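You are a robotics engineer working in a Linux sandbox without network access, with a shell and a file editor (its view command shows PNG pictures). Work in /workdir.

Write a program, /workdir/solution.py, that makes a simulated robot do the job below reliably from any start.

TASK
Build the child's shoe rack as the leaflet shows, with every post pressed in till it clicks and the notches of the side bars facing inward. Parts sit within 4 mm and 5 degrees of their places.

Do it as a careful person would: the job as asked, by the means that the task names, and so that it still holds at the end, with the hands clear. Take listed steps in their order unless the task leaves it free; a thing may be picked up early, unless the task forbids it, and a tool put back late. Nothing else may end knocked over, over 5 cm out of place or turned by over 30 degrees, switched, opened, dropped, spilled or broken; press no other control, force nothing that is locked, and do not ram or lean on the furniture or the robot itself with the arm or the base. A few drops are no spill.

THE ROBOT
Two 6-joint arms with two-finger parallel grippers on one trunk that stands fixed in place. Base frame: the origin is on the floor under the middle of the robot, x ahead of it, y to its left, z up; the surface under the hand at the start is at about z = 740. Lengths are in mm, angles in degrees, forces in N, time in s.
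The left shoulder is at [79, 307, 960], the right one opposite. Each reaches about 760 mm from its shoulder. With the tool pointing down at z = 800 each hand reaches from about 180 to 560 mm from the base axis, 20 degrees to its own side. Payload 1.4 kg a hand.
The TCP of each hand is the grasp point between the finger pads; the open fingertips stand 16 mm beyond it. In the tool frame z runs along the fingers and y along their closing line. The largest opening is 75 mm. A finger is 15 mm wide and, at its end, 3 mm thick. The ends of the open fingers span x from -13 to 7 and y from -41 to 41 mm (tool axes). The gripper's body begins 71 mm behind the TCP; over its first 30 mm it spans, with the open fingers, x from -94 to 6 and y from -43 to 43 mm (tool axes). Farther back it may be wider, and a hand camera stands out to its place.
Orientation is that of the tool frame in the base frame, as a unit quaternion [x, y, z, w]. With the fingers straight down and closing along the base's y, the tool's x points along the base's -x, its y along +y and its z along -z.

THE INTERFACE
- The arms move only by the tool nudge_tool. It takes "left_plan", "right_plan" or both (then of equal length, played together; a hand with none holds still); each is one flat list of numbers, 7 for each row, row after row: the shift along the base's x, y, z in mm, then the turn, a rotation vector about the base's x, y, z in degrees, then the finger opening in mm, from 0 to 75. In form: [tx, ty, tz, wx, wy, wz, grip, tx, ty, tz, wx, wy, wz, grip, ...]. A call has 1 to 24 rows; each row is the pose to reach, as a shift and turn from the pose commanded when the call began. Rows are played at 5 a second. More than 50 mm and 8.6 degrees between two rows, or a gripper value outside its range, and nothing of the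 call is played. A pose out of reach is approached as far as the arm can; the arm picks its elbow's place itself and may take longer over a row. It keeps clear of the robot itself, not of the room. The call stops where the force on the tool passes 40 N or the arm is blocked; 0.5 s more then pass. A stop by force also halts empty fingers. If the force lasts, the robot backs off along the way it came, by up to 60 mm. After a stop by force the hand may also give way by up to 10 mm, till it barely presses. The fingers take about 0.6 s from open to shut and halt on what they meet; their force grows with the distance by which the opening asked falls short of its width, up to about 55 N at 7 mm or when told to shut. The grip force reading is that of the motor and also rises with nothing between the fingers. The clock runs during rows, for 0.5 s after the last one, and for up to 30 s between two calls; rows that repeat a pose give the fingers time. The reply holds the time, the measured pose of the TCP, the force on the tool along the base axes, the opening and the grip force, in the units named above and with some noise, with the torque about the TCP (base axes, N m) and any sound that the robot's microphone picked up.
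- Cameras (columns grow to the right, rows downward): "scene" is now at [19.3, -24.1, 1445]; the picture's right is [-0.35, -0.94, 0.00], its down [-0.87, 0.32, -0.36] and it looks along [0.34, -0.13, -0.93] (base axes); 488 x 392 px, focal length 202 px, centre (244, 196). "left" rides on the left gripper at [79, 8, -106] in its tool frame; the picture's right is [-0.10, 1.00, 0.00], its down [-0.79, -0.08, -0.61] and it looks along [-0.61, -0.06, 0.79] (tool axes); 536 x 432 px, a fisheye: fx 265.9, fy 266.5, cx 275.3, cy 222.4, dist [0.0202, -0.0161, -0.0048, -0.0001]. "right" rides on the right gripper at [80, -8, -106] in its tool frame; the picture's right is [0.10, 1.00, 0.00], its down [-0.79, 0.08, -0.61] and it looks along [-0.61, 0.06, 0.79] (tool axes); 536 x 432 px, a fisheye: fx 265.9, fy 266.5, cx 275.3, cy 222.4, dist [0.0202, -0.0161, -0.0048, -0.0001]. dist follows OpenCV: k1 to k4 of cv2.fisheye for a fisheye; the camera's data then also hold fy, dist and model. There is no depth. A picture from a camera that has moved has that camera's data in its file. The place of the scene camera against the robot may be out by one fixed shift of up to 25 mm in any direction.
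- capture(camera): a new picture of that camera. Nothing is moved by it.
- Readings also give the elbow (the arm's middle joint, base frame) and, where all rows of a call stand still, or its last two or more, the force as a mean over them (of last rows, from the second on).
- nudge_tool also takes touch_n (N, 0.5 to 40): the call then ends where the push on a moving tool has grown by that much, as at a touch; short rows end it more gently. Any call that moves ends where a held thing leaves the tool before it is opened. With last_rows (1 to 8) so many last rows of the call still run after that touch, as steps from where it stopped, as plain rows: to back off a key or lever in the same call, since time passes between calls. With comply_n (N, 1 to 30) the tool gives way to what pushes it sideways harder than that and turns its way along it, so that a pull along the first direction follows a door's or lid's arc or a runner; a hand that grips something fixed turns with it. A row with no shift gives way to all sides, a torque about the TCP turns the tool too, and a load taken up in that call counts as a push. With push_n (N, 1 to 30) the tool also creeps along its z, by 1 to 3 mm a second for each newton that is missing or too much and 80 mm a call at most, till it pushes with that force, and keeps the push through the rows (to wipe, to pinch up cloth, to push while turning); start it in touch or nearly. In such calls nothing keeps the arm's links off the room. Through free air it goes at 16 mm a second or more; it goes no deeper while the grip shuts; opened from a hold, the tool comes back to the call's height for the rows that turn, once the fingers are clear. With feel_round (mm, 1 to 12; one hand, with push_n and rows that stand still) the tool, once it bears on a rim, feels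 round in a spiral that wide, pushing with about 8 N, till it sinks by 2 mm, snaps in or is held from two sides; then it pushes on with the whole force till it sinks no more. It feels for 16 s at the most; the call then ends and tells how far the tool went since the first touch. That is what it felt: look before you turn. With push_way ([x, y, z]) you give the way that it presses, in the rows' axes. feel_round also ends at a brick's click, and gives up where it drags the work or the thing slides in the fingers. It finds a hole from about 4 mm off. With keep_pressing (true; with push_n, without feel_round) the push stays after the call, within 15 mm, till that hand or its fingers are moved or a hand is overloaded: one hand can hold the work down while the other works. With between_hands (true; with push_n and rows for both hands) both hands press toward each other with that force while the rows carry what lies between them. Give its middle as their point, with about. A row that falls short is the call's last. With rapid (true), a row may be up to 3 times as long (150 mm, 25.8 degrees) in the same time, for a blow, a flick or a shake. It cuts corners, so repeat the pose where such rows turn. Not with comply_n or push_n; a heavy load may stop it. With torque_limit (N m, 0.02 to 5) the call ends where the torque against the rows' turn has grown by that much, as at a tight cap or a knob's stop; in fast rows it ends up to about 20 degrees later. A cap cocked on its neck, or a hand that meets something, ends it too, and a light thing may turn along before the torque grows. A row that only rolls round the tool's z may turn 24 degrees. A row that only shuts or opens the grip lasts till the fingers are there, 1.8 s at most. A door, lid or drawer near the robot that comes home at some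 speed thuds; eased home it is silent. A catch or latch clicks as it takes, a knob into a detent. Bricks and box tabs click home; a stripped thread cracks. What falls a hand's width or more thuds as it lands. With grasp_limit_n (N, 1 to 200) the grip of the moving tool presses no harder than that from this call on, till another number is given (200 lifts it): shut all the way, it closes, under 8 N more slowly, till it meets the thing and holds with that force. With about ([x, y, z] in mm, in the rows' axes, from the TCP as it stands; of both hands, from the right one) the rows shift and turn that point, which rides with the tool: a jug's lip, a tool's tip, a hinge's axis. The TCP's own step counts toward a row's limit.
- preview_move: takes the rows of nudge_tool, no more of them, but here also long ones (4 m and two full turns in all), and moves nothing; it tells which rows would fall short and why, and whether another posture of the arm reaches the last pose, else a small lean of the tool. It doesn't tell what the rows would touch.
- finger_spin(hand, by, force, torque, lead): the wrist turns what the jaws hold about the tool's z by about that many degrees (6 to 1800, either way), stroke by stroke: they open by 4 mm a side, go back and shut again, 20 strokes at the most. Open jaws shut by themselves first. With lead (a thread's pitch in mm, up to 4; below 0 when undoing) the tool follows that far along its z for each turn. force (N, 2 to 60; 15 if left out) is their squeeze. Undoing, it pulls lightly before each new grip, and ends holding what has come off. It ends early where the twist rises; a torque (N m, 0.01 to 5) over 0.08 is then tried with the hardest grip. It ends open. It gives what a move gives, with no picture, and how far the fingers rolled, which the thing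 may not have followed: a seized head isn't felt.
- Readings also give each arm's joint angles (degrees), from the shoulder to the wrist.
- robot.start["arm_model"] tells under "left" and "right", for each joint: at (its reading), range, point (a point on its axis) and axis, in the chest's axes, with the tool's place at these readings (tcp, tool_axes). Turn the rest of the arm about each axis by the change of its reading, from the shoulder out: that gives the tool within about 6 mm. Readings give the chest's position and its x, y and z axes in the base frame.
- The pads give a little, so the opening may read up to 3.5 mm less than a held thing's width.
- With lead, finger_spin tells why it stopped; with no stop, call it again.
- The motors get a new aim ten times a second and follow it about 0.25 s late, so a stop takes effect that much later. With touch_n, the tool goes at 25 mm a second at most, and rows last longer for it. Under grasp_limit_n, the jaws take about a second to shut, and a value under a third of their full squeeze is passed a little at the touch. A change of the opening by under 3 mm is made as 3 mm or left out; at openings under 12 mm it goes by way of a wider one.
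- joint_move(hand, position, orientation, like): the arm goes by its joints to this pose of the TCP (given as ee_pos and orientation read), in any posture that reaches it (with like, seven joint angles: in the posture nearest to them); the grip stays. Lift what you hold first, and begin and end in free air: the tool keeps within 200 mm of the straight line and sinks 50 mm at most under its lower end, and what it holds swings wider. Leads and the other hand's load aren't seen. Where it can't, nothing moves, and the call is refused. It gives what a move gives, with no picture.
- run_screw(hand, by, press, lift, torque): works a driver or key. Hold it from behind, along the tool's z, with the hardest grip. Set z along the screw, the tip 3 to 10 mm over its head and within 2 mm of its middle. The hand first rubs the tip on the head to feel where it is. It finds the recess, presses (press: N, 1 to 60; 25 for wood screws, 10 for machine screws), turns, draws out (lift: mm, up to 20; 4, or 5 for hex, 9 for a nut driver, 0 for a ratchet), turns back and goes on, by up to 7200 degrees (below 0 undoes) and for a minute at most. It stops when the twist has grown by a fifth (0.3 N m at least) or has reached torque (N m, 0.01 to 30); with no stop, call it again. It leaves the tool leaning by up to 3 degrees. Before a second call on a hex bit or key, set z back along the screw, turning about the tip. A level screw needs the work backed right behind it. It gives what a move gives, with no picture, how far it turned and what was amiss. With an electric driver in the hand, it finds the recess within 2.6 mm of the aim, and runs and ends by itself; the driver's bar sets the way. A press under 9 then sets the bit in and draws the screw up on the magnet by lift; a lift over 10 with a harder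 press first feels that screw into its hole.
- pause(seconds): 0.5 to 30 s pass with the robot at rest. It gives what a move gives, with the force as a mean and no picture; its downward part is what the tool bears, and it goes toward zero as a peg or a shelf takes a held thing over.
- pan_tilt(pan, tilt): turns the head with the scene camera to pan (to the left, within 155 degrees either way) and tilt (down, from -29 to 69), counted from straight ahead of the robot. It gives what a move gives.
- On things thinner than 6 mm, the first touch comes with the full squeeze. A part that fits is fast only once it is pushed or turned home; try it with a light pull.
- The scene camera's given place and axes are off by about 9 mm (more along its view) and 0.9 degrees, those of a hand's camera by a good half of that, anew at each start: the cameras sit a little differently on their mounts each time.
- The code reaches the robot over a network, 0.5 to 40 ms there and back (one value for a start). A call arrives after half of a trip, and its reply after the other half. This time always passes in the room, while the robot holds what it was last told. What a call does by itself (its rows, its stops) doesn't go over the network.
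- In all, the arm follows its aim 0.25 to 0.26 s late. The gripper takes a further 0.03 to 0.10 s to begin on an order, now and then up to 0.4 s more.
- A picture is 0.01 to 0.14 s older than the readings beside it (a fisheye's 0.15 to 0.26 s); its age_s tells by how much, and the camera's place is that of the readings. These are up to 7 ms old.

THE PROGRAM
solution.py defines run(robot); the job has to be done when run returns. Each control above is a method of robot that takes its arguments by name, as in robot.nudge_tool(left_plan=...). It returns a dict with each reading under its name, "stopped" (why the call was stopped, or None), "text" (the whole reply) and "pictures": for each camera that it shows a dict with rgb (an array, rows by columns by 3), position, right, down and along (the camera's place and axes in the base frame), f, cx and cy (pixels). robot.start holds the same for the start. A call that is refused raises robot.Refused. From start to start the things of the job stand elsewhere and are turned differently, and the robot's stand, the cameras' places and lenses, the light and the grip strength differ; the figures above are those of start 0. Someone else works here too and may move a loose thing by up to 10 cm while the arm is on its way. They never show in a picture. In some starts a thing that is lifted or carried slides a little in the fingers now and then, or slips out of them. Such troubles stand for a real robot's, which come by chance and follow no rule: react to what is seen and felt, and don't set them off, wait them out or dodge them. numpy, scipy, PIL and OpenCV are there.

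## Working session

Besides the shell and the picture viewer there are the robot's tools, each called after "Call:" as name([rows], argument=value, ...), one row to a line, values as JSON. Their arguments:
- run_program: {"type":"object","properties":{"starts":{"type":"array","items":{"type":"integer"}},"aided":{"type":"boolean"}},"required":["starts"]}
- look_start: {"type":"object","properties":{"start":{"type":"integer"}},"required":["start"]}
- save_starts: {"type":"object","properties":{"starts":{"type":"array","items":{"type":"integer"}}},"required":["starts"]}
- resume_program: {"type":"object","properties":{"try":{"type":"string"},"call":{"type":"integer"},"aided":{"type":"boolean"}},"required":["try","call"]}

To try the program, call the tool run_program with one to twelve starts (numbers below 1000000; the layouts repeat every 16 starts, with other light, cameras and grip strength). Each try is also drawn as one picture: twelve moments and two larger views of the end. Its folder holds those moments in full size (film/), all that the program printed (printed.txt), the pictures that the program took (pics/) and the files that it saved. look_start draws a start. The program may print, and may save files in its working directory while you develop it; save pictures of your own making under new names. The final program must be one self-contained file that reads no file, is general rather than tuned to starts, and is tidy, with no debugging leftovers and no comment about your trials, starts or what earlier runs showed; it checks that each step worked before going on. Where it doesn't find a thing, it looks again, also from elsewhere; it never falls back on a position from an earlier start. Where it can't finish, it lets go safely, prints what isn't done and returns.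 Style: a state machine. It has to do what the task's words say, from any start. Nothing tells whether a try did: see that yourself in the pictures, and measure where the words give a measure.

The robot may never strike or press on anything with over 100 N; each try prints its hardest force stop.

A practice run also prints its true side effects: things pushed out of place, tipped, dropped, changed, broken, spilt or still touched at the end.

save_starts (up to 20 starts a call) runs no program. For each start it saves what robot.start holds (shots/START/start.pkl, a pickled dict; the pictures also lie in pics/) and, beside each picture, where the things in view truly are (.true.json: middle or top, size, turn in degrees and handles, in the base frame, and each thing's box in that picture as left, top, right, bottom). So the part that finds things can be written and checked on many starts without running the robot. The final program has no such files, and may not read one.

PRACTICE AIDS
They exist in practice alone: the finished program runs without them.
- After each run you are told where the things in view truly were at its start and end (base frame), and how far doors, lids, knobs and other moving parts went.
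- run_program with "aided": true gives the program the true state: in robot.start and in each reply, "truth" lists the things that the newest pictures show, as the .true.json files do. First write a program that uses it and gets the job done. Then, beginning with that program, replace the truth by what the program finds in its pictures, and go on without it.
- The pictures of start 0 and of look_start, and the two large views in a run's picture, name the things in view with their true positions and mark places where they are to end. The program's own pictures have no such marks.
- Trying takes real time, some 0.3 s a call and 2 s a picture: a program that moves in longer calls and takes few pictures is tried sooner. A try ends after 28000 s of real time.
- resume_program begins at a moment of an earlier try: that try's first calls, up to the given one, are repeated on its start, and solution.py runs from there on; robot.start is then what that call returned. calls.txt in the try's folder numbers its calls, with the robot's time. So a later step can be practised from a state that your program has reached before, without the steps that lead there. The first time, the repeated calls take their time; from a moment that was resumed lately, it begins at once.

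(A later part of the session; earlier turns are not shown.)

Call:
run_program(starts=[240,241,242,243,244,245,246,249,251,252,253,254], aided=true)

```text
start 240: the program ran to its end; ended at 1150 s after 754 calls; force stops 0; side effects: none; picture: runs/034_start240/film.png
truly, at the start (base frame, mm): bottom shelf middle [357.0, -115.0, 753.0], turned -89.0 degrees; middle side bar middle [251.0, 298.0, 760.0], turned -92.0 degrees; middle side bar middle [241.0, 139.0, 760.0], turned 96.0 degrees; rack rail middle [325.0, -359.0, 758.0], turned 0.0 degrees; rack rail middle [325.0, -399.0, 758.0], turned 0.0 degrees; rack rail middle [325.0, -439.0, 758.0], turned 0.0 degrees; top side bar middle [241.0, 203.0, 759.0], turned -85.0 degrees; top side bar middle [287.0, 86.0, 759.0], turned 88.0 degrees; rack rail middle [325.0, -479.0, 758.0], turned 0.0 degrees; rack rail middle [325.0, -519.0, 758.0], turned 0.0 degrees; rack rail middle [325.0, -559.0, 758.0], turned 0.0 degrees; rack post middle [415.0, 274.0, 807.0], turned -87.0 degrees; rack post middle [417.0, 224.0, 807.0], turned -87.0 degrees; rack post middle [420.0, 174.0, 807.0], turned -87.0 degrees; rack post middle [422.0, 124.0, 807.0], turned -87.0 degrees; rack post middle [465.0, 276.0, 807.0], turned -87.0 degrees
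truly, at the end (base frame, mm): bottom shelf middle [357.0, -115.0, 753.0], turned -89.0 degrees; middle side bar middle [355.0, 40.0, 868.0], turned -89.0 degrees; middle side bar middle [359.0, -271.0, 868.0], turned 91.0 degrees; rack rail middle [390.0, -154.0, 820.0], turned 74.0 degrees; rack rail middle [317.0, -117.0, 874.0], turned 91.0 degrees; rack rail middle [325.0, -434.0, 758.0], turned 0.0 degrees; top side bar middle [241.0, 203.0, 759.0], turned -85.0 degrees; top side bar middle [287.0, 86.0, 759.0], turned 88.0 degrees; rack rail middle [325.0, -474.0, 758.0], turned 0.0 degrees; rack rail middle [397.0, -116.0, 874.0], turned 91.0 degrees; rack rail middle [329.0, -420.0, 769.0], turned 69.0 degrees; rack post middle [426.0, 41.0, 807.0], turned -149.0 degrees; rack post middle [282.0, 38.0, 807.0], turned 166.0 degrees; rack post middle [287.0, -272.0, 807.0], turned -29.0 degrees; rack post middle [431.0, -269.0, 807.0], turned -88.0 degrees; rack post middle [465.0, 276.0, 807.0], turned -87.0 degrees
lower near left post, fit: the post and its seat are not seen well enough
dropped middle bar [-37. 101.  56.]
right middle bar, pick: dropped on purpose
right middle bar, recover: the middle bar has slipped out of the fingers
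dropped rail [-148.   -6.  203.]
lower far rail, lay: dropped on purpose
lower far rail, recover: the rail has slipped out of the fingers
lower middle rail, lay: the rail doesn't go in
lower middle rail, lay: the rail doesn't go in
lower middle rail, check_rails: the rail doesn't lie in its notches
lower middle rail, check_rails: the rail doesn't lie in its notches
lower middle rail, secure: a move fell short
lower middle rail, check_rails: the rail doesn't lie in its notches
lower middle rail, lay: the rail doesn't go in
lower middle rail, lay: the rail doesn't go in
lower middle rail, lay: the rail doesn't go in
lower middle rail, lay: the rail doesn't go in
lower middle rail, lay: the rail doesn't go in
Not done: lower middle rail, upper far left post, upper far right post, upper near left post, upper near right post, left top bar, right top bar, upper far rail, upper middle rail, upper near rail
calls 754 real 1815 {'preview_move': 88, 'preview_move n': 138, 'nudge_tool': 1180, 'nudge_tool n': 373, 'capture': 252, 'capture n': 128, 'pause': 135, 'pause n': 115}

start 241: the program ran to its end; ended at 969 s after 661 calls; force stops 0; side effects: none; picture: runs/034_start241/film.png
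truly, at the start (base frame, mm): bottom shelf middle [392.0, 93.0, 753.0], turned -88.0 degrees; middle side bar middle [281.0, 538.0, 760.0], turned 18.0 degrees; middle side bar middle [299.0, 392.0, 760.0], turned 92.0 degrees; rack rail middle [371.0, -144.0, 758.0], turned -1.0 degrees; rack rail middle [370.0, -184.0, 758.0], turned -1.0 degrees; rack rail middle [370.0, -224.0, 758.0], turned -1.0 degrees; top side bar middle [379.0, 509.0, 759.0], turned 178.0 degrees; top side bar middle [320.0, 292.0, 759.0], turned 90.0 degrees; rack rail middle [369.0, -264.0, 758.0], turned -1.0 degrees; rack rail middle [368.0, -304.0, 758.0], turned -1.0 degrees; rack rail middle [368.0, -344.0, 758.0], turned -1.0 degrees; rack post middle [486.0, 472.0, 807.0], turned -102.0 degrees; rack post middle [475.0, 423.0, 807.0], turned -102.0 degrees; rack post middle [465.0, 374.0, 807.0], turned -102.0 degrees; rack post middle [454.0, 325.0, 807.0], turned -102.0 degrees; rack post middle [535.0, 462.0, 807.0], turned -102.0 degrees
truly, at the end (base frame, mm): bottom shelf middle [392.0, 93.0, 753.0], turned -88.0 degrees; middle side bar middle [387.0, 248.0, 868.0], turned -88.0 degrees; middle side bar middle [397.0, -62.0, 868.0], turned 92.0 degrees; rack rail middle [371.0, -144.0, 758.0], turned -1.0 degrees; rack rail middle [352.0, 91.0, 874.0], turned 92.0 degrees; rack rail middle [370.0, -224.0, 758.0], turned -1.0 degrees; top side bar middle [379.0, 509.0, 759.0], turned 178.0 degrees; top side bar middle [329.0, 377.0, 759.0], turned -153.0 degrees; rack rail middle [369.0, -264.0, 758.0], turned -1.0 degrees; rack rail middle [392.0, 94.0, 874.0], turned 92.0 degrees; rack rail middle [432.0, 94.0, 874.0], turned 92.0 degrees; rack post middle [459.0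, 250.0, 929.0], turned -178.0 degrees; rack post middle [315.0, 246.0, 807.0], turned -104.0 degrees; rack post middle [469.0, -60.0, 807.0], turned -118.0 degrees; rack post middle [459.0, 250.0, 807.0], turned -87.0 degrees; rack post middle [315.0, 246.0, 929.0], turned -59.0 degrees
dropped post [-111.   20.  127.]
lower near right post, fit: dropped on purpose
lower near right post, recover: the post has slipped out of the fingers
dropped middle bar [-78.  71. 130.]
right middle bar, fit: dropped on purpose
right middle bar, recover: the middle bar has slipped out of the fingers
upper far left post, pick: the post is not where it was
upper near right post, pick: the post is not where it was
upper near right post, pick: the post is not where it was
upper near right post, search: no post is to be found
Not done: upper near right post, left top bar, right top bar, upper far rail, upper middle rail, upper near rail
calls 661 real 1486 {'preview_move': 92, 'preview_move n': 123, 'nudge_tool': 890, 'nudge_tool n': 298, 'capture': 238, 'capture n': 125, 'pause': 128, 'pause n': 115}

start 242: the program ran to its end; ended at 1029 s after 674 calls; force stops 0; side effects: none; picture: runs/034_start242/film.png
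truly, at the start (base frame, mm): bottom shelf middle [369.0, 33.0, 753.0], turned -86.0 degrees; middle side bar middle [289.0, 489.0, 760.0], turned 66.0 degrees; middle side bar middle [244.0, 280.0, 760.0], turned 72.0 degrees; rack rail middle [324.0, -202.0, 758.0], turned -2.0 degrees; rack rail middle [323.0, -242.0, 758.0], turned -2.0 degrees; rack rail middle [322.0, -282.0, 758.0], turned -2.0 degrees; top side bar middle [242.0, 395.0, 759.0], turned -85.0 degrees; top side bar middle [214.0, 43.0, 759.0], turned -1.0 degrees; rack rail middle [321.0, -322.0, 758.0], turned -2.0 degrees; rack rail middle [319.0, -362.0, 758.0], turned -2.0 degrees; rack rail middle [318.0, -402.0, 758.0], turned -2.0 degrees; rack post middle [440.0, 428.0, 807.0], turned -98.0 degrees; rack post middle [434.0, 379.0, 807.0], turned -98.0 degrees; rack post middle [427.0, 329.0, 807.0], turned -98.0 degrees; rack post middle [420.0, 279.0, 807.0], turned -98.0 degrees; rack post middle [490.0, 421.0, 807.0], turned -98.0 degrees
truly, at the end (base frame, mm): bottom shelf middle [369.0, 33.0, 753.0], turned -86.0 degrees; middle side bar middle [359.0, 188.0, 868.0], turned -86.0 degrees; middle side bar middle [379.0, -122.0, 868.0], turned 94.0 degrees; rack rail middle [329.0, 29.0, 874.0], turned 94.0 degrees; rack rail middle [409.0, 34.0, 874.0], turned 94.0 degrees; rack rail middle [329.0, 26.0, 996.0], turned 94.0 degrees; top side bar middle [379.0, -125.0, 989.0], turned 94.0 degrees; top side bar middle [359.0, 189.0, 989.0], turned -86.0 degrees; rack rail middle [370.0, 29.0, 996.0], turned 94.0 degrees; rack rail middle [369.0, 32.0, 874.0], turned 94.0 degrees; rack rail middle [410.0, 32.0, 996.0], turned 94.0 degrees; rack post middle [307.0, -127.0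, 807.0], turned 123.0 degrees; rack post middle [287.0, 183.0, 807.0], turned -101.0 degrees; rack post middle [450.0, -117.0, 807.0], turned -131.0 degrees; rack post middle [431.0, 192.0, 807.0], turned -101.0 degrees; rack post middle [307.0, -128.0, 929.0], turned -177.0 degrees
dropped middle bar [335. -23. 103.]
left middle bar, fit: dropped on purpose
left middle bar, recover: the middle bar has slipped out of the fingers
upper far right post: stopped in row 7 (left hand): the arm was blocked; the commanded pose is now the measured one
dropped top bar [ 13. 109.  44.]
right top bar, pick: dropped on purpose
right top bar, recover: the top bar has slipped out of the fingers
The rack is built.
calls 674 real 1591 {'preview_move': 77, 'preview_move n': 113, 'nudge_tool': 1068, 'nudge_tool n': 358, 'capture': 205, 'capture n': 108, 'pause': 122, 'pause n': 95}

start 243: the program ran to its end; ended at 1127 s after 713 calls; force stops 0; side effects: none; picture: runs/034_start243/film.png
truly, at the start (base frame, mm): bottom shelf middle [451.0, -72.0, 753.0], turned -100.0 degrees; middle side bar middle [449.0, 381.0, 760.0], turned 29.0 degrees; middle side bar middle [415.0, 199.0, 760.0], turned 97.0 degrees; rack rail middle [475.0, -309.0, 758.0], turned 0.0 degrees; rack rail middle [475.0, -349.0, 758.0], turned 0.0 degrees; rack rail middle [475.0, -389.0, 758.0], turned 0.0 degrees; top side bar middle [677.0, 175.0, 759.0], turned -10.0 degrees; top side bar middle [414.0, 143.0, 759.0], turned 88.0 degrees; rack rail middle [475.0, -429.0, 758.0], turned 0.0 degrees; rack rail middle [475.0, -469.0, 758.0], turned 0.0 degrees; rack rail middle [475.0, -509.0, 758.0], turned 0.0 degrees; rack post middle [560.0, 310.0, 807.0], turned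 -92.0 degrees; rack post middle [558.0, 260.0, 807.0], turned -92.0 degrees; rack post middle [556.0, 210.0, 807.0], turned -92.0 degrees; rack post middle [554.0, 160.0, 807.0], turned -92.0 degrees; rack post middle [609.0, 308.0, 807.0], turned -92.0 degrees
truly, at the end (base frame, mm): bottom shelf middle [452.0, -73.0, 753.0], turned -100.0 degrees; middle side bar middle [479.0, 80.0, 868.0], turned -100.0 degrees; middle side bar middle [425.0, -226.0, 868.0], turned 80.0 degrees; rack rail middle [490.0, -82.0, 996.0], turned 80.0 degrees; rack rail middle [491.0, -81.0, 874.0], turned 80.0 degrees; rack rail middle [412.0, -69.0, 996.0], turned 80.0 degrees; top side bar middle [480.0, 83.0, 989.0], turned -100.0 degrees; top side bar middle [424.0, -227.0, 989.0], turned 80.0 degrees; rack rail middle [452.0, -72.0, 996.0], turned 80.0 degrees; rack rail middle [452.0, -74.0, 874.0], turned 80.0 degrees; rack rail middle [412.0, -67.0, 874.0], turned 80.0 degrees; rack post middle [408.0, 92.0, 807.0], turned -70.0 degrees; rack post middle [354.0, -213.0, 807.0], turned -130.0 degrees; rack post middle [496.0, -238.0, 807.0], turned -39.0 degrees; rack post middle [550.0, 69.0, 929.0], turned -40.0 degrees; rack post middle [496.0, -239.0, 929.0], turned 51.0 degrees
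lower near right post: stopped in row 6 (left hand): the arm was blocked; the commanded pose is now the measured one
dropped middle bar [263.  84.  40.]
right middle bar, pick: dropped on purpose
right middle bar, recover: the middle bar has slipped out of the fingers
right top bar, pick: stopped in row 7 (right hand): the held thing left the tool; the commanded pose is now the measured one
right top bar, recover: the top bar has slipped out of the fingers
dropped top bar [313. -67.  73.]
left top bar, set_down: dropped on purpose
left top bar, recover: the top bar has slipped out of the fingers
left top bar, pick: the top bar is not where it was
left top bar, set_down: stopped in row 5 (left hand): the held thing left the tool; the commanded pose is now the measured one
left top bar, recover: the top bar has slipped out of the fingers
The rack is built.
calls 713 real 1765 {'preview_move': 98, 'preview_move n': 110, 'nudge_tool': 1127, 'nudge_tool n': 372, 'capture': 245, 'capture n': 122, 'pause': 133, 'pause n': 109}

start 244: the program ran to its end; ended at 1116 s after 736 calls; force stops 0; side effects: sr bar2 on the floor; picture: runs/034_start244/film.png
truly, at the start (base frame, mm): bottom shelf middle [447.0, -34.0, 753.0], turned -98.0 degrees; middle side bar middle [379.0, 434.0, 760.0], turned 153.0 degrees; middle side bar middle [388.0, 208.0, 760.0], turned 83.0 degrees; rack rail middle [475.0, -259.0, 758.0], turned 0.0 degrees; rack rail middle [475.0, -299.0, 758.0], turned 0.0 degrees; rack rail middle [475.0, -339.0, 758.0], turned 0.0 degrees; top side bar middle [421.0, 300.0, 759.0], turned -93.0 degrees; top side bar middle [590.0, 407.0, 759.0], turned -93.0 degrees; rack rail middle [475.0, -379.0, 758.0], turned 0.0 degrees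; rack rail middle [475.0, -419.0, 758.0], turned 0.0 degrees; rack rail middle [475.0, -459.0, 758.0], turned 0.0 degrees; rack post middle [566.0, 336.0, 807.0], turned -90.0 degrees; rack post middle [566.0, 286.0, 807.0], turned -90.0 degrees; rack post middle [566.0, 236.0, 807.0], turned -90.0 degrees; rack post middle [566.0, 186.0, 807.0], turned -90.0 degrees; rack post middle [616.0, 336.0, 807.0], turned -90.0 degrees
truly, at the end (base frame, mm): bottom shelf middle [447.0, -34.0, 753.0], turned -98.0 degrees; middle side bar middle [424.0, -187.0, 868.0], turned 81.0 degrees; middle side bar middle [469.0, 119.0, 868.0], turned -98.0 degrees; rack rail middle [475.0, -258.0, 758.0], turned 0.0 degrees; rack rail middle [486.0, -41.0, 874.0], turned 82.0 degrees; rack rail middle [475.0, -338.0, 758.0], turned 0.0 degrees; top side bar middle [399.0, 114.0, 12.0], turned 82.0 degrees; top side bar middle [470.0, 119.0, 989.0], turned -98.0 degrees; rack rail middle [475.0, -378.0, 758.0], turned 0.0 degrees; rack rail middle [447.0, -35.0, 874.0], turned 82.0 degrees; rack rail middle [407.0, -29.0, 874.0], turned 82.0 degrees; rack post middle [541.0, 109.0, 807.0], turned -38.0 degrees; rack post middle [398.0, 130.0, 807.0], turned -98.0 degrees; rack post middle [353.0, -177.0, 807.0], turned -128.0 degrees; rack post middle [495.0, -198.0, 807.0], turned -37.0 degrees; rack post middle [541.0, 109.0, 929.0], turned -113.0 degrees
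lower near right post, fit: the post and its seat are not seen well enough
dropped middle bar [357. -41. 178.]
right middle bar, fit: dropped on purpose
right middle bar, recover: the middle bar has slipped out of the fingers
dropped top bar [ 56. 131. 218.]
right top bar, fit: dropped on purpose
right top bar, recover: the top bar has slipped out of the fingers
right top bar, search: no top bar is to be found
Not done: right top bar, upper far rail, upper middle rail, upper near rail
calls 736 real 1756 {'preview_move': 114, 'preview_move n': 123, 'nudge_tool': 1054, 'nudge_tool n': 353, 'capture': 279, 'capture n': 136, 'pause': 144, 'pause n': 124}

start 245: the program ran to its end; ended at 1405 s after 875 calls; force stops 0; side effects: none; picture: runs/034_start245/film.png
truly, at the start (base frame, mm): bottom shelf middle [317.0, -78.0, 753.0], turned -106.0 degrees; middle side bar middle [240.0, 380.0, 760.0], turned 159.0 degrees; middle side bar middle [246.0, 206.0, 760.0], turned 90.0 degrees; rack rail middle [325.0, -309.0, 758.0], turned 0.0 degrees; rack rail middle [325.0, -349.0, 758.0], turned 0.0 degrees; rack rail middle [325.0, -389.0, 758.0], turned 0.0 degrees; top side bar middle [271.0, 262.0, 759.0], turned -94.0 degrees; top side bar middle [261.0, 150.0, 759.0], turned -85.0 degrees; rack rail middle [325.0, -429.0, 758.0], turned 0.0 degrees; rack rail middle [325.0, -469.0, 758.0], turned 0.0 degrees; rack rail middle [325.0, -509.0, 758.0], turned 0.0 degrees; rack post middle [458.0, 329.0, 807.0], turned -104.0 degrees; rack post middle [445.0, 280.0, 807.0], turned -104.0 degrees; rack post middle [433.0, 232.0, 807.0], turned -104.0 degrees; rack post middle [421.0, 183.0, 807.0], turned -104.0 degrees; rack post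 middle [506.0, 317.0, 807.0], turned -104.0 degrees
truly, at the end (base frame, mm): bottom shelf middle [317.0, -78.0, 753.0], turned -106.0 degrees; middle side bar middle [359.0, 71.0, 868.0], turned -106.0 degrees; middle side bar middle [274.0, -228.0, 868.0], turned 74.0 degrees; rack rail middle [354.0, -92.0, 996.0], turned 74.0 degrees; rack rail middle [355.0, -90.0, 874.0], turned 74.0 degrees; rack rail middle [278.0, -67.0, 996.0], turned 74.0 degrees; top side bar middle [273.0, -228.0, 989.0], turned 74.0 degrees; top side bar middle [360.0, 72.0, 989.0], turned -106.0 degrees; rack rail middle [316.0, -80.0, 996.0], turned 74.0 degrees; rack rail middle [316.0, -79.0, 874.0], turned 74.0 degrees; rack rail middle [278.0, -67.0, 874.0], turned 74.0 degrees; rack post middle [428.0, 52.0, 929.0], turned -105.0 degrees; rack post middle [205.0, -208.0, 807.0], turned -16.0 degrees; rack post middle [290.0, 91.0, 807.0], turned -105.0 degrees; rack post middle [428.0, 51.0, 807.0], turned -166.0 degrees; rack post middle [205.0, -208.0, 929.0], turned 164.0 degrees
dropped middle bar [133. -96. 259.]
right middle bar, set_down: dropped on purpose
right middle bar, recover: the middle bar has slipped out of the fingers
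right top bar, pick: the robot would not follow the way
right top bar, pick: stopped in row 7 (right hand): the held thing left the tool; the commanded pose is now the measured one
right top bar, recover: the top bar has slipped out of the fingers
dropped top bar [203. 131. 289.]
right top bar, fit: dropped on purpose
right top bar, recover: the top bar has slipped out of the fingers
dropped rail [-224.  -78.  209.]
upper far rail, lay: dropped on purpose
upper far rail, recover: the rail has slipped out of the fingers
upper far rail, check_rails: the rail doesn't lie in its notches
time is up
calls 875 real 2171 {'preview_move': 151, 'preview_move n': 164, 'nudge_tool': 1423, 'nudge_tool n': 454, 'capture': 255, 'capture n': 136, 'pause': 147, 'pause n': 121}

start 246: the program ran to its end; ended at 1275 s after 864 calls; force stops 0; side effects: sr bar3 on the floor; picture: runs/034_start246/film.png
truly, at the start (base frame, mm): bottom shelf middle [494.0, 57.0, 753.0], turned -91.0 degrees; middle side bar middle [428.0, 493.0, 760.0], turned 84.0 degrees; middle side bar middle [331.0, 82.0, 760.0], turned 167.0 degrees; rack rail middle [475.0, -159.0, 758.0], turned 0.0 degrees; rack rail middle [475.0, -199.0, 758.0], turned 0.0 degrees; rack rail middle [475.0, -239.0, 758.0], turned 0.0 degrees; top side bar middle [393.0, 428.0, 759.0], turned -97.0 degrees; top side bar middle [399.0, 326.0, 759.0], turned -64.0 degrees; rack rail middle [475.0, -279.0, 758.0], turned 0.0 degrees; rack rail middle [475.0, -319.0, 758.0], turned 0.0 degrees; rack rail middle [475.0, -359.0, 758.0], turned 0.0 degrees; rack post middle [571.0, 427.0, 807.0], turned -90.0 degrees; rack post middle [571.0, 377.0, 807.0], turned -90.0 degrees; rack post middle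 [571.0, 327.0, 807.0], turned -90.0 degrees; rack post middle [571.0, 277.0, 807.0], turned -90.0 degrees; rack post middle [621.0, 427.0, 807.0], turned -90.0 degrees
truly, at the end (base frame, mm): bottom shelf middle [494.0, 57.0, 753.0], turned -91.0 degrees; middle side bar middle [497.0, 212.0, 868.0], turned -91.0 degrees; middle side bar middle [490.0, -98.0, 868.0], turned 89.0 degrees; rack rail middle [475.0, -161.0, 758.0], turned 0.0 degrees; rack rail middle [454.0, 57.0, 874.0], turned 89.0 degrees; rack rail middle [475.0, -241.0, 758.0], turned 0.0 degrees; top side bar middle [497.0, 211.0, 989.0], turned -91.0 degrees; top side bar middle [367.0, 17.0, 19.0], turned -179.0 degrees; rack rail middle [475.0, -281.0, 758.0], turned 0.0 degrees; rack rail middle [494.0, 56.0, 874.0], turned 89.0 degrees; rack rail middle [533.0, 55.0, 874.0], turned 89.0 degrees; rack post middle [418.0, -96.0, 807.0], turned -106.0 degrees; rack post middle [425.0, 214.0, 807.0], turned -91.0 degrees; rack post middle [562.0, -100.0, 807.0], turned 178.0 degrees; rack post middle [569.0, 210.0, 807.0], turned -167.0 degrees; rack post middle [569.0, 210.0, 929.0], turned -32.0 degrees
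lower far left post, fit: the post and its seat are not seen well enough
dropped middle bar [ 37. 130. 107.]
left middle bar, fit: dropped on purpose
left middle bar, recover: the middle bar has slipped out of the fingers
right middle bar, pick: the middle bar is not where it was
upper near right post, fit: the post doesn't go in
dropped top bar [ -3. 165. 231.]
right top bar, fit: dropped on purpose
right top bar, recover: the top bar has slipped out of the fingers
right top bar, search: no top bar is to be found
Not done: right top bar, upper far rail, upper middle rail, upper near rail
calls 864 real 1984 {'preview_move': 87, 'preview_move n': 131, 'nudge_tool': 1280, 'nudge_tool n': 426, 'capture': 294, 'capture n': 160, 'pause': 176, 'pause n': 147}

start 249: the program ran to its end; ended at 1129 s after 740 calls; force stops 0; side effects: none; picture: runs/034_start249/film.png
truly, at the start (base frame, mm): bottom shelf middle [429.0, -1.0, 753.0], turned -74.0 degrees; middle side bar middle [442.0, 485.0, 760.0], turned -170.0 degrees; middle side bar middle [345.0, 290.0, 760.0], turned 93.0 degrees; rack rail middle [413.0, -225.0, 758.0], turned 0.0 degrees; rack rail middle [413.0, -265.0, 758.0], turned 0.0 degrees; rack rail middle [413.0, -305.0, 758.0], turned 0.0 degrees; top side bar middle [380.0, 359.0, 759.0], turned -86.0 degrees; top side bar middle [344.0, 240.0, 759.0], turned 90.0 degrees; rack rail middle [413.0, -345.0, 758.0], turned 0.0 degrees; rack rail middle [413.0, -385.0, 758.0], turned 0.0 degrees; rack rail middle [412.0, -425.0, 758.0], turned 0.0 degrees; rack post middle [536.0, 411.0, 807.0], turned -96.0 degrees; rack post middle [530.0, 361.0, 807.0], turned -96.0 degrees; rack post middle [525.0, 312.0, 807.0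], turned -96.0 degrees; rack post middle [520.0, 262.0, 807.0], turned -96.0 degrees; rack post middle [585.0, 406.0, 807.0], turned -96.0 degrees
truly, at the end (base frame, mm): bottom shelf middle [428.0, 1.0, 753.0], turned -74.0 degrees; middle side bar middle [386.0, 150.0, 868.0], turned -74.0 degrees; middle side bar middle [470.0, -149.0, 868.0], turned 106.0 degrees; rack rail middle [390.0, -11.0, 996.0], turned 106.0 degrees; rack rail middle [467.0, 10.0, 874.0], turned 106.0 degrees; rack rail middle [428.0, -1.0, 996.0], turned 106.0 degrees; top side bar middle [386.0, 151.0, 989.0], turned -74.0 degrees; top side bar middle [470.0, -149.0, 989.0], turned 106.0 degrees; rack rail middle [467.0, 10.0, 996.0], turned -74.0 degrees; rack rail middle [428.0, -1.0, 874.0], turned 106.0 degrees; rack rail middle [390.0, -11.0, 874.0], turned 106.0 degrees; rack post middle [400.0, -168.0, 807.0], turned -165.0 degrees; rack post middle [317.0, 131.0, 807.0], turned -150.0 degrees; rack post middle [539.0, -129.0, 807.0], turned -180.0 degrees; rack post middle [539.0, -129.0, 929.0], turned -134.0 degrees; rack post middle [316.0, 131.0, 929.0], turned -104.0 degrees
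lower far right post: stopped in row 8 (left hand): the arm was blocked; the commanded pose is now the measured one
dropped middle bar [ 15. 102.  40.]
right middle bar, pick: dropped on purpose
right middle bar, recover: the middle bar has slipped out of the fingers
dropped post [ 244. -186.  210.]
upper far right post, hand_over: dropped on purpose
upper far right post, recover: the post has slipped out of the fingers
upper far right post: stopped in row 10 (left hand): the arm was blocked; the commanded pose is now the measured one
dropped top bar [-49. 123. 258.]
right top bar, fit: dropped on purpose
right top bar, recover: the top bar has slipped out of the fingers
dropped rail [-215.   88.  297.]
upper far rail, lay: dropped on purpose
upper far rail, recover: the rail has slipped out of the fingers
The rack is built.
calls 740 real 1781 {'preview_move': 106, 'preview_move n': 122, 'nudge_tool': 1132, 'nudge_tool n': 383, 'capture': 247, 'capture n': 124, 'pause': 136, 'pause n': 111}

start 251: the program ran to its end; ended at 1230 s after 793 calls; force stops 0; side effects: none; picture: runs/034_start251/film.png
truly, at the start (base frame, mm): bottom shelf middle [469.0, -39.0, 753.0], turned -70.0 degrees; middle side bar middle [411.0, 423.0, 760.0], turned -61.0 degrees; middle side bar middle [428.0, 253.0, 760.0], turned 85.0 degrees; rack rail middle [460.0, -282.0, 758.0], turned 1.0 degrees; rack rail middle [461.0, -322.0, 758.0], turned 1.0 degrees; rack rail middle [462.0, -362.0, 758.0], turned 1.0 degrees; top side bar middle [395.0, 314.0, 759.0], turned -82.0 degrees; top side bar middle [419.0, 197.0, 759.0], turned 91.0 degrees; rack rail middle [463.0, -402.0, 758.0], turned 1.0 degrees; rack rail middle [463.0, -442.0, 758.0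], turned 1.0 degrees; rack rail middle [464.0, -482.0, 758.0], turned 1.0 degrees; rack post middle [593.0, 373.0, 807.0], turned -104.0 degrees; rack post middle [581.0, 324.0, 807.0], turned -104.0 degrees; rack post middle [569.0, 276.0, 807.0], turned -104.0 degrees; rack post middle [557.0, 227.0, 807.0], turned -104.0 degrees; rack post middle [641.0, 361.0, 807.0], turned -104.0 degrees
truly, at the end (base frame, mm): bottom shelf middle [472.0, -38.0, 753.0], turned -69.0 degrees; middle side bar middle [417.0, 107.0, 868.0], turned -69.0 degrees; middle side bar middle [528.0, -183.0, 868.0], turned 111.0 degrees; rack rail middle [319.0, -124.0, 750.0], turned 8.0 degrees; rack rail middle [510.0, -26.0, 874.0], turned 111.0 degrees; rack rail middle [462.0, -359.0, 758.0], turned 1.0 degrees; top side bar middle [395.0, 314.0, 759.0], turned -82.0 degrees; top side bar middle [419.0, 197.0, 759.0], turned 91.0 degrees; rack rail middle [462.0, -399.0, 758.0], turned 1.0 degrees; rack rail middle [478.0, -74.0, 828.0], turned 95.0 degrees; rack rail middle [473.0, -40.0, 874.0], turned 111.0 degrees; rack post middle [350.0, 81.0, 807.0], turned -130.0 degrees; rack post middle [460.0, -209.0, 807.0], turned 80.0 degrees; rack post middle [461.0, -79.0, 766.0], turned 89.0 degrees; rack post middle [485.0, 132.0, 807.0], turned -84.0 degrees; rack post middle [641.0, 361.0, 807.0], turned -104.0 degrees
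dropped post [ 97. -97. 281.]
lower far right post, hand_over: dropped on purpose
lower far right post, recover: the post has slipped out of the fingers
lower near left post, pick: the post is not where it was
lower near right post, pick: the post is not where it was
dropped middle bar [-65.  51. 134.]
right middle bar, fit: dropped on purpose
right middle bar, recover: the middle bar has slipped out of the fingers
right middle bar, pick: stopped in row 7 (right hand): the held thing left the tool; the commanded pose is now the measured one
right middle bar, recover: the middle bar has slipped out of the fingers
right middle bar, pick: the fingers have not closed on the middle bar as expected
dropped rail [-365.  185.  209.]
lower far rail, lay: dropped on purpose
lower far rail, recover: the rail has slipped out of the fingers
lower near rail, check_rails: the rail doesn't lie in its notches
lower near rail, pick: the fingers have not closed on the rail as expected
lower near rail, check_rails: the rail doesn't lie in its notches
lower near rail, lay: the rail doesn't go in
lower near rail, lay: the rail doesn't go in
lower near rail, lay: the rail doesn't go in
lower near rail, review: the shelf is not where it was
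lower near rail, lay: the rail doesn't go in
lower near rail, lay: the rail doesn't go in
lower near rail, lay: the rail doesn't go in
lower near rail, lay: the rail doesn't go in
Not done: lower near rail, upper far left post, upper far right post, upper near left post, upper near right post, left top bar, right top bar, upper far rail, upper middle rail, upper near rail
calls 793 real 1845 {'preview_move': 100, 'preview_move n': 135, 'nudge_tool': 1187, 'nudge_tool n': 400, 'capture': 260, 'capture n': 135, 'pause': 129, 'pause n': 123}

start 252: the program ran to its end; ended at 1289 s after 854 calls; force stops 10, the hardest at 49 N; side effects: none; picture: runs/034_start252/film.png
truly, at the start (base frame, mm): bottom shelf middle [351.0, 36.0, 753.0], turned 96.0 degrees; middle side bar middle [273.0, 462.0, 760.0], turned 21.0 degrees; middle side bar middle [236.0, 295.0, 760.0], turned 91.0 degrees; rack rail middle [316.0, -216.0, 758.0], turned 0.0 degrees; rack rail middle [316.0, -256.0, 758.0], turned 0.0 degrees; rack rail middle [316.0, -296.0, 758.0], turned 0.0 degrees; top side bar middle [257.0, 347.0, 759.0], turned -87.0 degrees; top side bar middle [270.0, 242.0, 759.0], turned 90.0 degrees; rack rail middle [316.0, -336.0, 758.0], turned 0.0 degrees; rack rail middle [315.0, -376.0, 758.0], turned 0.0 degrees; rack rail middle [315.0, -416.0, 758.0], turned 0.0 degrees; rack post middle [401.0, 416.0, 807.0], turned -90.0 degrees; rack post middle [402.0, 366.0, 807.0], turned -90.0 degrees; rack post middle [402.0, 316.0, 807.0], turned -90.0 degrees; rack post middle [402.0, 266.0, 807.0], turned -90.0 degrees; rack post middle [451.0, 416.0, 807.0], turned -90.0 degrees
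truly, at the end (base frame, mm): bottom shelf middle [351.0, 36.0, 753.0], turned 96.0 degrees; middle side bar middle [334.0, 191.0, 868.0], turned -84.0 degrees; middle side bar middle [367.0, -118.0, 868.0], turned 96.0 degrees; rack rail middle [391.0, 40.0, 874.0], turned 96.0 degrees; rack rail middle [351.0, 35.0, 874.0], turned 96.0 degrees; rack rail middle [351.0, 34.0, 996.0], turned 96.0 degrees; top side bar middle [367.0, -119.0, 989.0], turned 96.0 degrees; top side bar middle [335.0, 191.0, 989.0], turned -84.0 degrees; rack rail middle [390.0, 39.0, 996.0], turned 96.0 degrees; rack rail middle [311.0, 31.0, 874.0], turned 96.0 degrees; rack rail middle [331.0, -247.0, 763.0], turned 13.0 degrees; rack post middle [296.0, -125.0, 807.0], turned 141.0 degrees; rack post middle [262.0, 183.0, 807.0], turned 156.0 degrees; rack post middle [439.0, -110.0, 807.0], turned -129.0 degrees; rack post middle [406.0, 198.0, 807.0], turned -84.0 degrees; rack post middle [295.0, -126.0, 929.0], turned -174.0 degrees
ost: stopped in row 6 (left hand): the arm was blocked; the commanded pose is now the measured one
dropped top bar [355.   3.  56.]
left top bar, pick: dropped on purpose
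left top bar, recover: the top bar has slipped out of the fingers
dropped rail [-272.   31.  273.]
upper far rail, lay: dropped on purpose
upper far rail, recover: the rail has slipped out of the fingers
upper near rail, pick: stopped in row 9 (right hand): the force on the tool passed its limit at 40 N (the readings are from after the stop); the commanded pose is now the measured one
upper near rail, pick: stopped in row 7 (right hand): the force on the tool passed its limit at 40 N (the readings are from after the stop); the commanded pose is now the measured one
upper near rail, pick: stopped in row 6 (right hand): the force on the tool passed its limit at 49 N (the readings are from after the stop); the commanded pose is now the measured one
upper near rail, pick: stopped in row 8 (right hand): the force on the tool passed its limit at 40 N (the readings are from after the stop); the commanded pose is now the measured one
upper near rail, pick: stopped in row 6 (right hand): the force on the tool passed its limit at 40 N (the readings are from after the stop); the commanded pose is now the measured one
upper near rail, pick: stopped in row 8 (right hand): the force on the tool passed its limit at 40 N (the readings are from after the stop); the commanded pose is now the measured one
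upper near rail, pick: stopped in row 7 (right hand): the force on the tool passed its limit at 40 N (the readings are from after the stop); the commanded pose is now the measured one
upper near rail, pick: stopped in row 8 (right hand): the force on the tool passed its limit at 40 N (the readings are from after the stop); the commanded pose is now the measured one
upper near rail, pick: stopped in row 7 (right hand): the force on the tool passed its limit at 40 N (the readings are from after the stop); the commanded pose is now the measured one
upper near rail, pick: stopped in row 7 (right hand): the force on the tool passed its limit at 40 N (the readings are from after the stop); the commanded pose is now the measured one
Not done: upper far rail (in, but perhaps not home), upper middle rail (in, but perhaps not home), upper near rail
calls 854 real 1981 {'preview_move': 107, 'preview_move n': 158, 'nudge_tool': 1298, 'nudge_tool n': 419, 'capture': 270, 'capture n': 145, 'pause': 160, 'pause n': 132}

start 253: the program ran to its end; ended at 1106 s after 732 calls; force stops 0; side effects: none; picture: runs/034_start253/film.png
truly, at the start (base frame, mm): bottom shelf middle [487.0, -35.0, 753.0], turned -91.0 degrees; middle side bar middle [409.0, 396.0, 760.0], turned -98.0 degrees; middle side bar middle [417.0, 204.0, 760.0], turned 98.0 degrees; rack rail middle [471.0, -276.0, 758.0], turned -1.0 degrees; rack rail middle [470.0, -316.0, 758.0], turned -1.0 degrees; rack rail middle [469.0, -356.0, 758.0], turned -1.0 degrees; top side bar middle [387.0, 326.0, 759.0], turned -88.0 degrees; top side bar middle [347.0, -8.0, 759.0], turned -16.0 degrees; rack rail middle [468.0, -396.0, 758.0], turned -1.0 degrees; rack rail middle [467.0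, -436.0, 758.0], turned -1.0 degrees; rack rail middle [466.0, -476.0, 758.0], turned -1.0 degrees; rack post middle [556.0, 348.0, 807.0], turned -76.0 degrees; rack post middle [568.0, 300.0, 807.0], turned -76.0 degrees; rack post middle [580.0, 251.0, 807.0], turned -76.0 degrees; rack post middle [592.0, 202.0, 807.0], turned -76.0 degrees; rack post middle [605.0, 360.0, 807.0], turned -76.0 degrees
truly, at the end (base frame, mm): bottom shelf middle [487.0, -35.0, 753.0], turned -91.0 degrees; middle side bar middle [490.0, 120.0, 868.0], turned -91.0 degrees; middle side bar middle [484.0, -190.0, 868.0], turned 89.0 degrees; rack rail middle [527.0, -37.0, 996.0], turned 89.0 degrees; rack rail middle [447.0, -36.0, 874.0], turned 89.0 degrees; rack rail middle [447.0, -34.0, 996.0], turned 89.0 degrees; top side bar middle [490.0, 121.0, 989.0], turned -91.0 degrees; top side bar middle [484.0, -190.0, 989.0], turned 89.0 degrees; rack rail middle [487.0, -37.0, 996.0], turned 89.0 degrees; rack rail middle [487.0, -36.0, 874.0], turned 89.0 degrees; rack rail middle [527.0, -37.0, 874.0], turned 89.0 degrees; rack post middle [556.0, -192.0, 807.0], turned 136.0 degrees; rack post middle [418.0, 121.0, 807.0], turned -77.0 degrees; rack post middle [412.0, -189.0, 807.0], turned -107.0 degrees; rack post middle [562.0, 119.0, 929.0], turned -91.0 degrees; rack post middle [556.0, -192.0, 929.0], turned 74.0 degrees
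lower far left post, fit: the post doesn't go in
lower near right post: stopped in row 6 (left hand): the arm was blocked; the commanded pose is now the measured one
dropped middle bar [  2.   2. 181.]
right middle bar, fit: dropped on purpose
right middle bar, recover: the middle bar has slipped out of the fingers
upper near right post: stopped in row 6 (left hand): the arm was blocked; the commanded pose is now the measured one
dropped top bar [360.  22. 182.]
left top bar, fit: dropped on purpose
left top bar, recover: the top bar has slipped out of the fingers
The rack is built.
calls 732 real 1731 {'preview_move': 65, 'preview_move n': 107, 'nudge_tool': 1158, 'nudge_tool n': 389, 'capture': 259, 'capture n': 125, 'pause': 137, 'pause n': 111}

start 254: the program ran to its end; ended at 601 s after 374 calls; force stops 3, the hardest at 44 N; side effects: none; picture: runs/034_start254/film.png
truly, at the start (base frame, mm): bottom shelf middle [438.0, 10.0, 753.0], turned -91.0 degrees; middle side bar middle [616.0, 365.0, 760.0], turned -178.0 degrees; middle side bar middle [353.0, 329.0, 760.0], turned 83.0 degrees; rack rail middle [417.0, -223.0, 758.0], turned 0.0 degrees; rack rail middle [417.0, -263.0, 758.0], turned 0.0 degrees; rack rail middle [417.0, -303.0, 758.0], turned 0.0 degrees; top side bar middle [363.0, 391.0, 759.0], turned -96.0 degrees; top side bar middle [370.0, 214.0, 759.0], turned 86.0 degrees; rack rail middle [417.0, -343.0, 758.0], turned 0.0 degrees; rack rail middle [418.0, -383.0, 758.0], turned 0.0 degrees; rack rail middle [418.0, -423.0, 758.0], turned 0.0 degrees; rack post middle [496.0, 401.0, 807.0], turned -84.0 degrees; rack post middle [501.0, 351.0, 807.0], turned -84.0 degrees; rack post middle [506.0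, 301.0, 807.0], turned -84.0 degrees; rack post middle [511.0, 251.0, 807.0], turned -84.0 degrees; rack post middle [546.0, 405.0, 807.0], turned -84.0 degrees
truly, at the end (base frame, mm): bottom shelf middle [439.0, 9.0, 753.0], turned -92.0 degrees; middle side bar middle [434.0, -146.0, 868.0], turned 88.0 degrees; middle side bar middle [485.0, 181.0, 767.0], turned 83.0 degrees; rack rail middle [417.0, -223.0, 758.0], turned 0.0 degrees; rack rail middle [417.0, -263.0, 758.0], turned 0.0 degrees; rack rail middle [417.0, -303.0, 758.0], turned 0.0 degrees; top side bar middle [363.0, 391.0, 759.0], turned -96.0 degrees; top side bar middle [411.0, 198.0, 759.0], turned 98.0 degrees; rack rail middle [417.0, -343.0, 758.0], turned 0.0 degrees; rack rail middle [418.0, -383.0, 758.0], turned 0.0 degrees; rack rail middle [418.0, -423.0, 758.0], turned 0.0 degrees; rack post middle [496.0, 400.0, 807.0], turned -84.0 degrees; rack post middle [501.0, 351.0, 807.0], turned -84.0 degrees; rack post middle [506.0, 301.0, 807.0], turned -84.0 degrees; rack post middle [511.0, 251.0, 807.0], turned -84.0 degrees; rack post middle [515.0, 162.0, 807.0], turned -61.0 degrees
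lower far right post: stopped in row 6 (left hand): the arm was blocked; the commanded pose is now the measured one
lower near right post, fit: the post and its seat are not seen well enough
dropped middle bar [179. -69. 174.]
right middle bar, fit: dropped on purpose
right middle bar, recover: the middle bar has slipped out of the fingers
left middle bar, pick: the middle bar is not where it was
left middle bar, choose: no hand can bring a middle bar there
left middle bar, choose: no hand can bring a middle bar there
left middle bar, choose: no hand can bring a middle bar there
left middle bar, pick: the middle bar is not where it was
left middle bar, pick: the fingers have not closed on the middle bar as expected
left middle bar, pick: stopped in row 8 (left hand): the force on the tool passed its limit at 43 N (the readings are from after the stop); the commanded pose is now the measured one
left middle bar, pick: stopped in row 7 (left hand): the force on the tool passed its limit at 42 N (the readings are from after the stop); the commanded pose is now the measured one
left middle bar, pick: stopped in row 6 (left hand): the force on the tool passed its limit at 44 N (the readings are from after the stop); the commanded pose is now the measured one
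left middle bar, pick: the middle bar is not where it was
Not done: left middle bar, lower far rail, lower middle rail, lower near rail, upper far left post, upper far right post, upper near left post, upper near right post, left top bar, right top bar, upper far rail, upper middle rail, upper near rail
calls 374 real 950 {'preview_move': 78, 'preview_move n': 68, 'nudge_tool': 500, 'nudge_tool n': 170, 'capture': 151, 'capture n': 71, 'pause': 77, 'pause n': 65}
```

```bash
cd /workdir && ls && wc -l src/*.py && cat mk.sh && cat build.py
```

```text
build.py
dev
mk.sh
mont.py
pics
runs
shots
sol_030.py
solution.py
src
src_bak_025
src_bak_026
src_bak_028
src_bak_029
src_bak_030
src_bak_031
src_bak_033
start0
v
   230 src/a_geometry.py
   262 src/b_shapes.py
   222 src/c_belief.py
   646 src/d_sight.py
   161 src/e_room.py
   222 src/f_arm.py
   327 src/g_plan.py
   728 src/h_job.py
  2798 total
#!/bin/bash
# usage: mk.sh [snapshot to resume from]
cd /workdir
echo "RESUME = '$1'; STATES = 'survey choose review search pick carry hand_over set_down fit lay secure press check_bar check_rails recover finish'.split()" > dev/conf.py
python build.py solution.py dev/snap.py dev/conf.py dev/trace.py $2
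"""Joins src/*.py into one file.  usage: build.py OUT [extra files appended]"""
import glob,sys
parts=[open(f).read().strip('\n') for f in sorted(glob.glob('/workdir/src/[a-z]_*.py'))+sys.argv[2:]]
open(sys.argv[1],'w').write('\n\n\n'.join(parts)+'\n')
```

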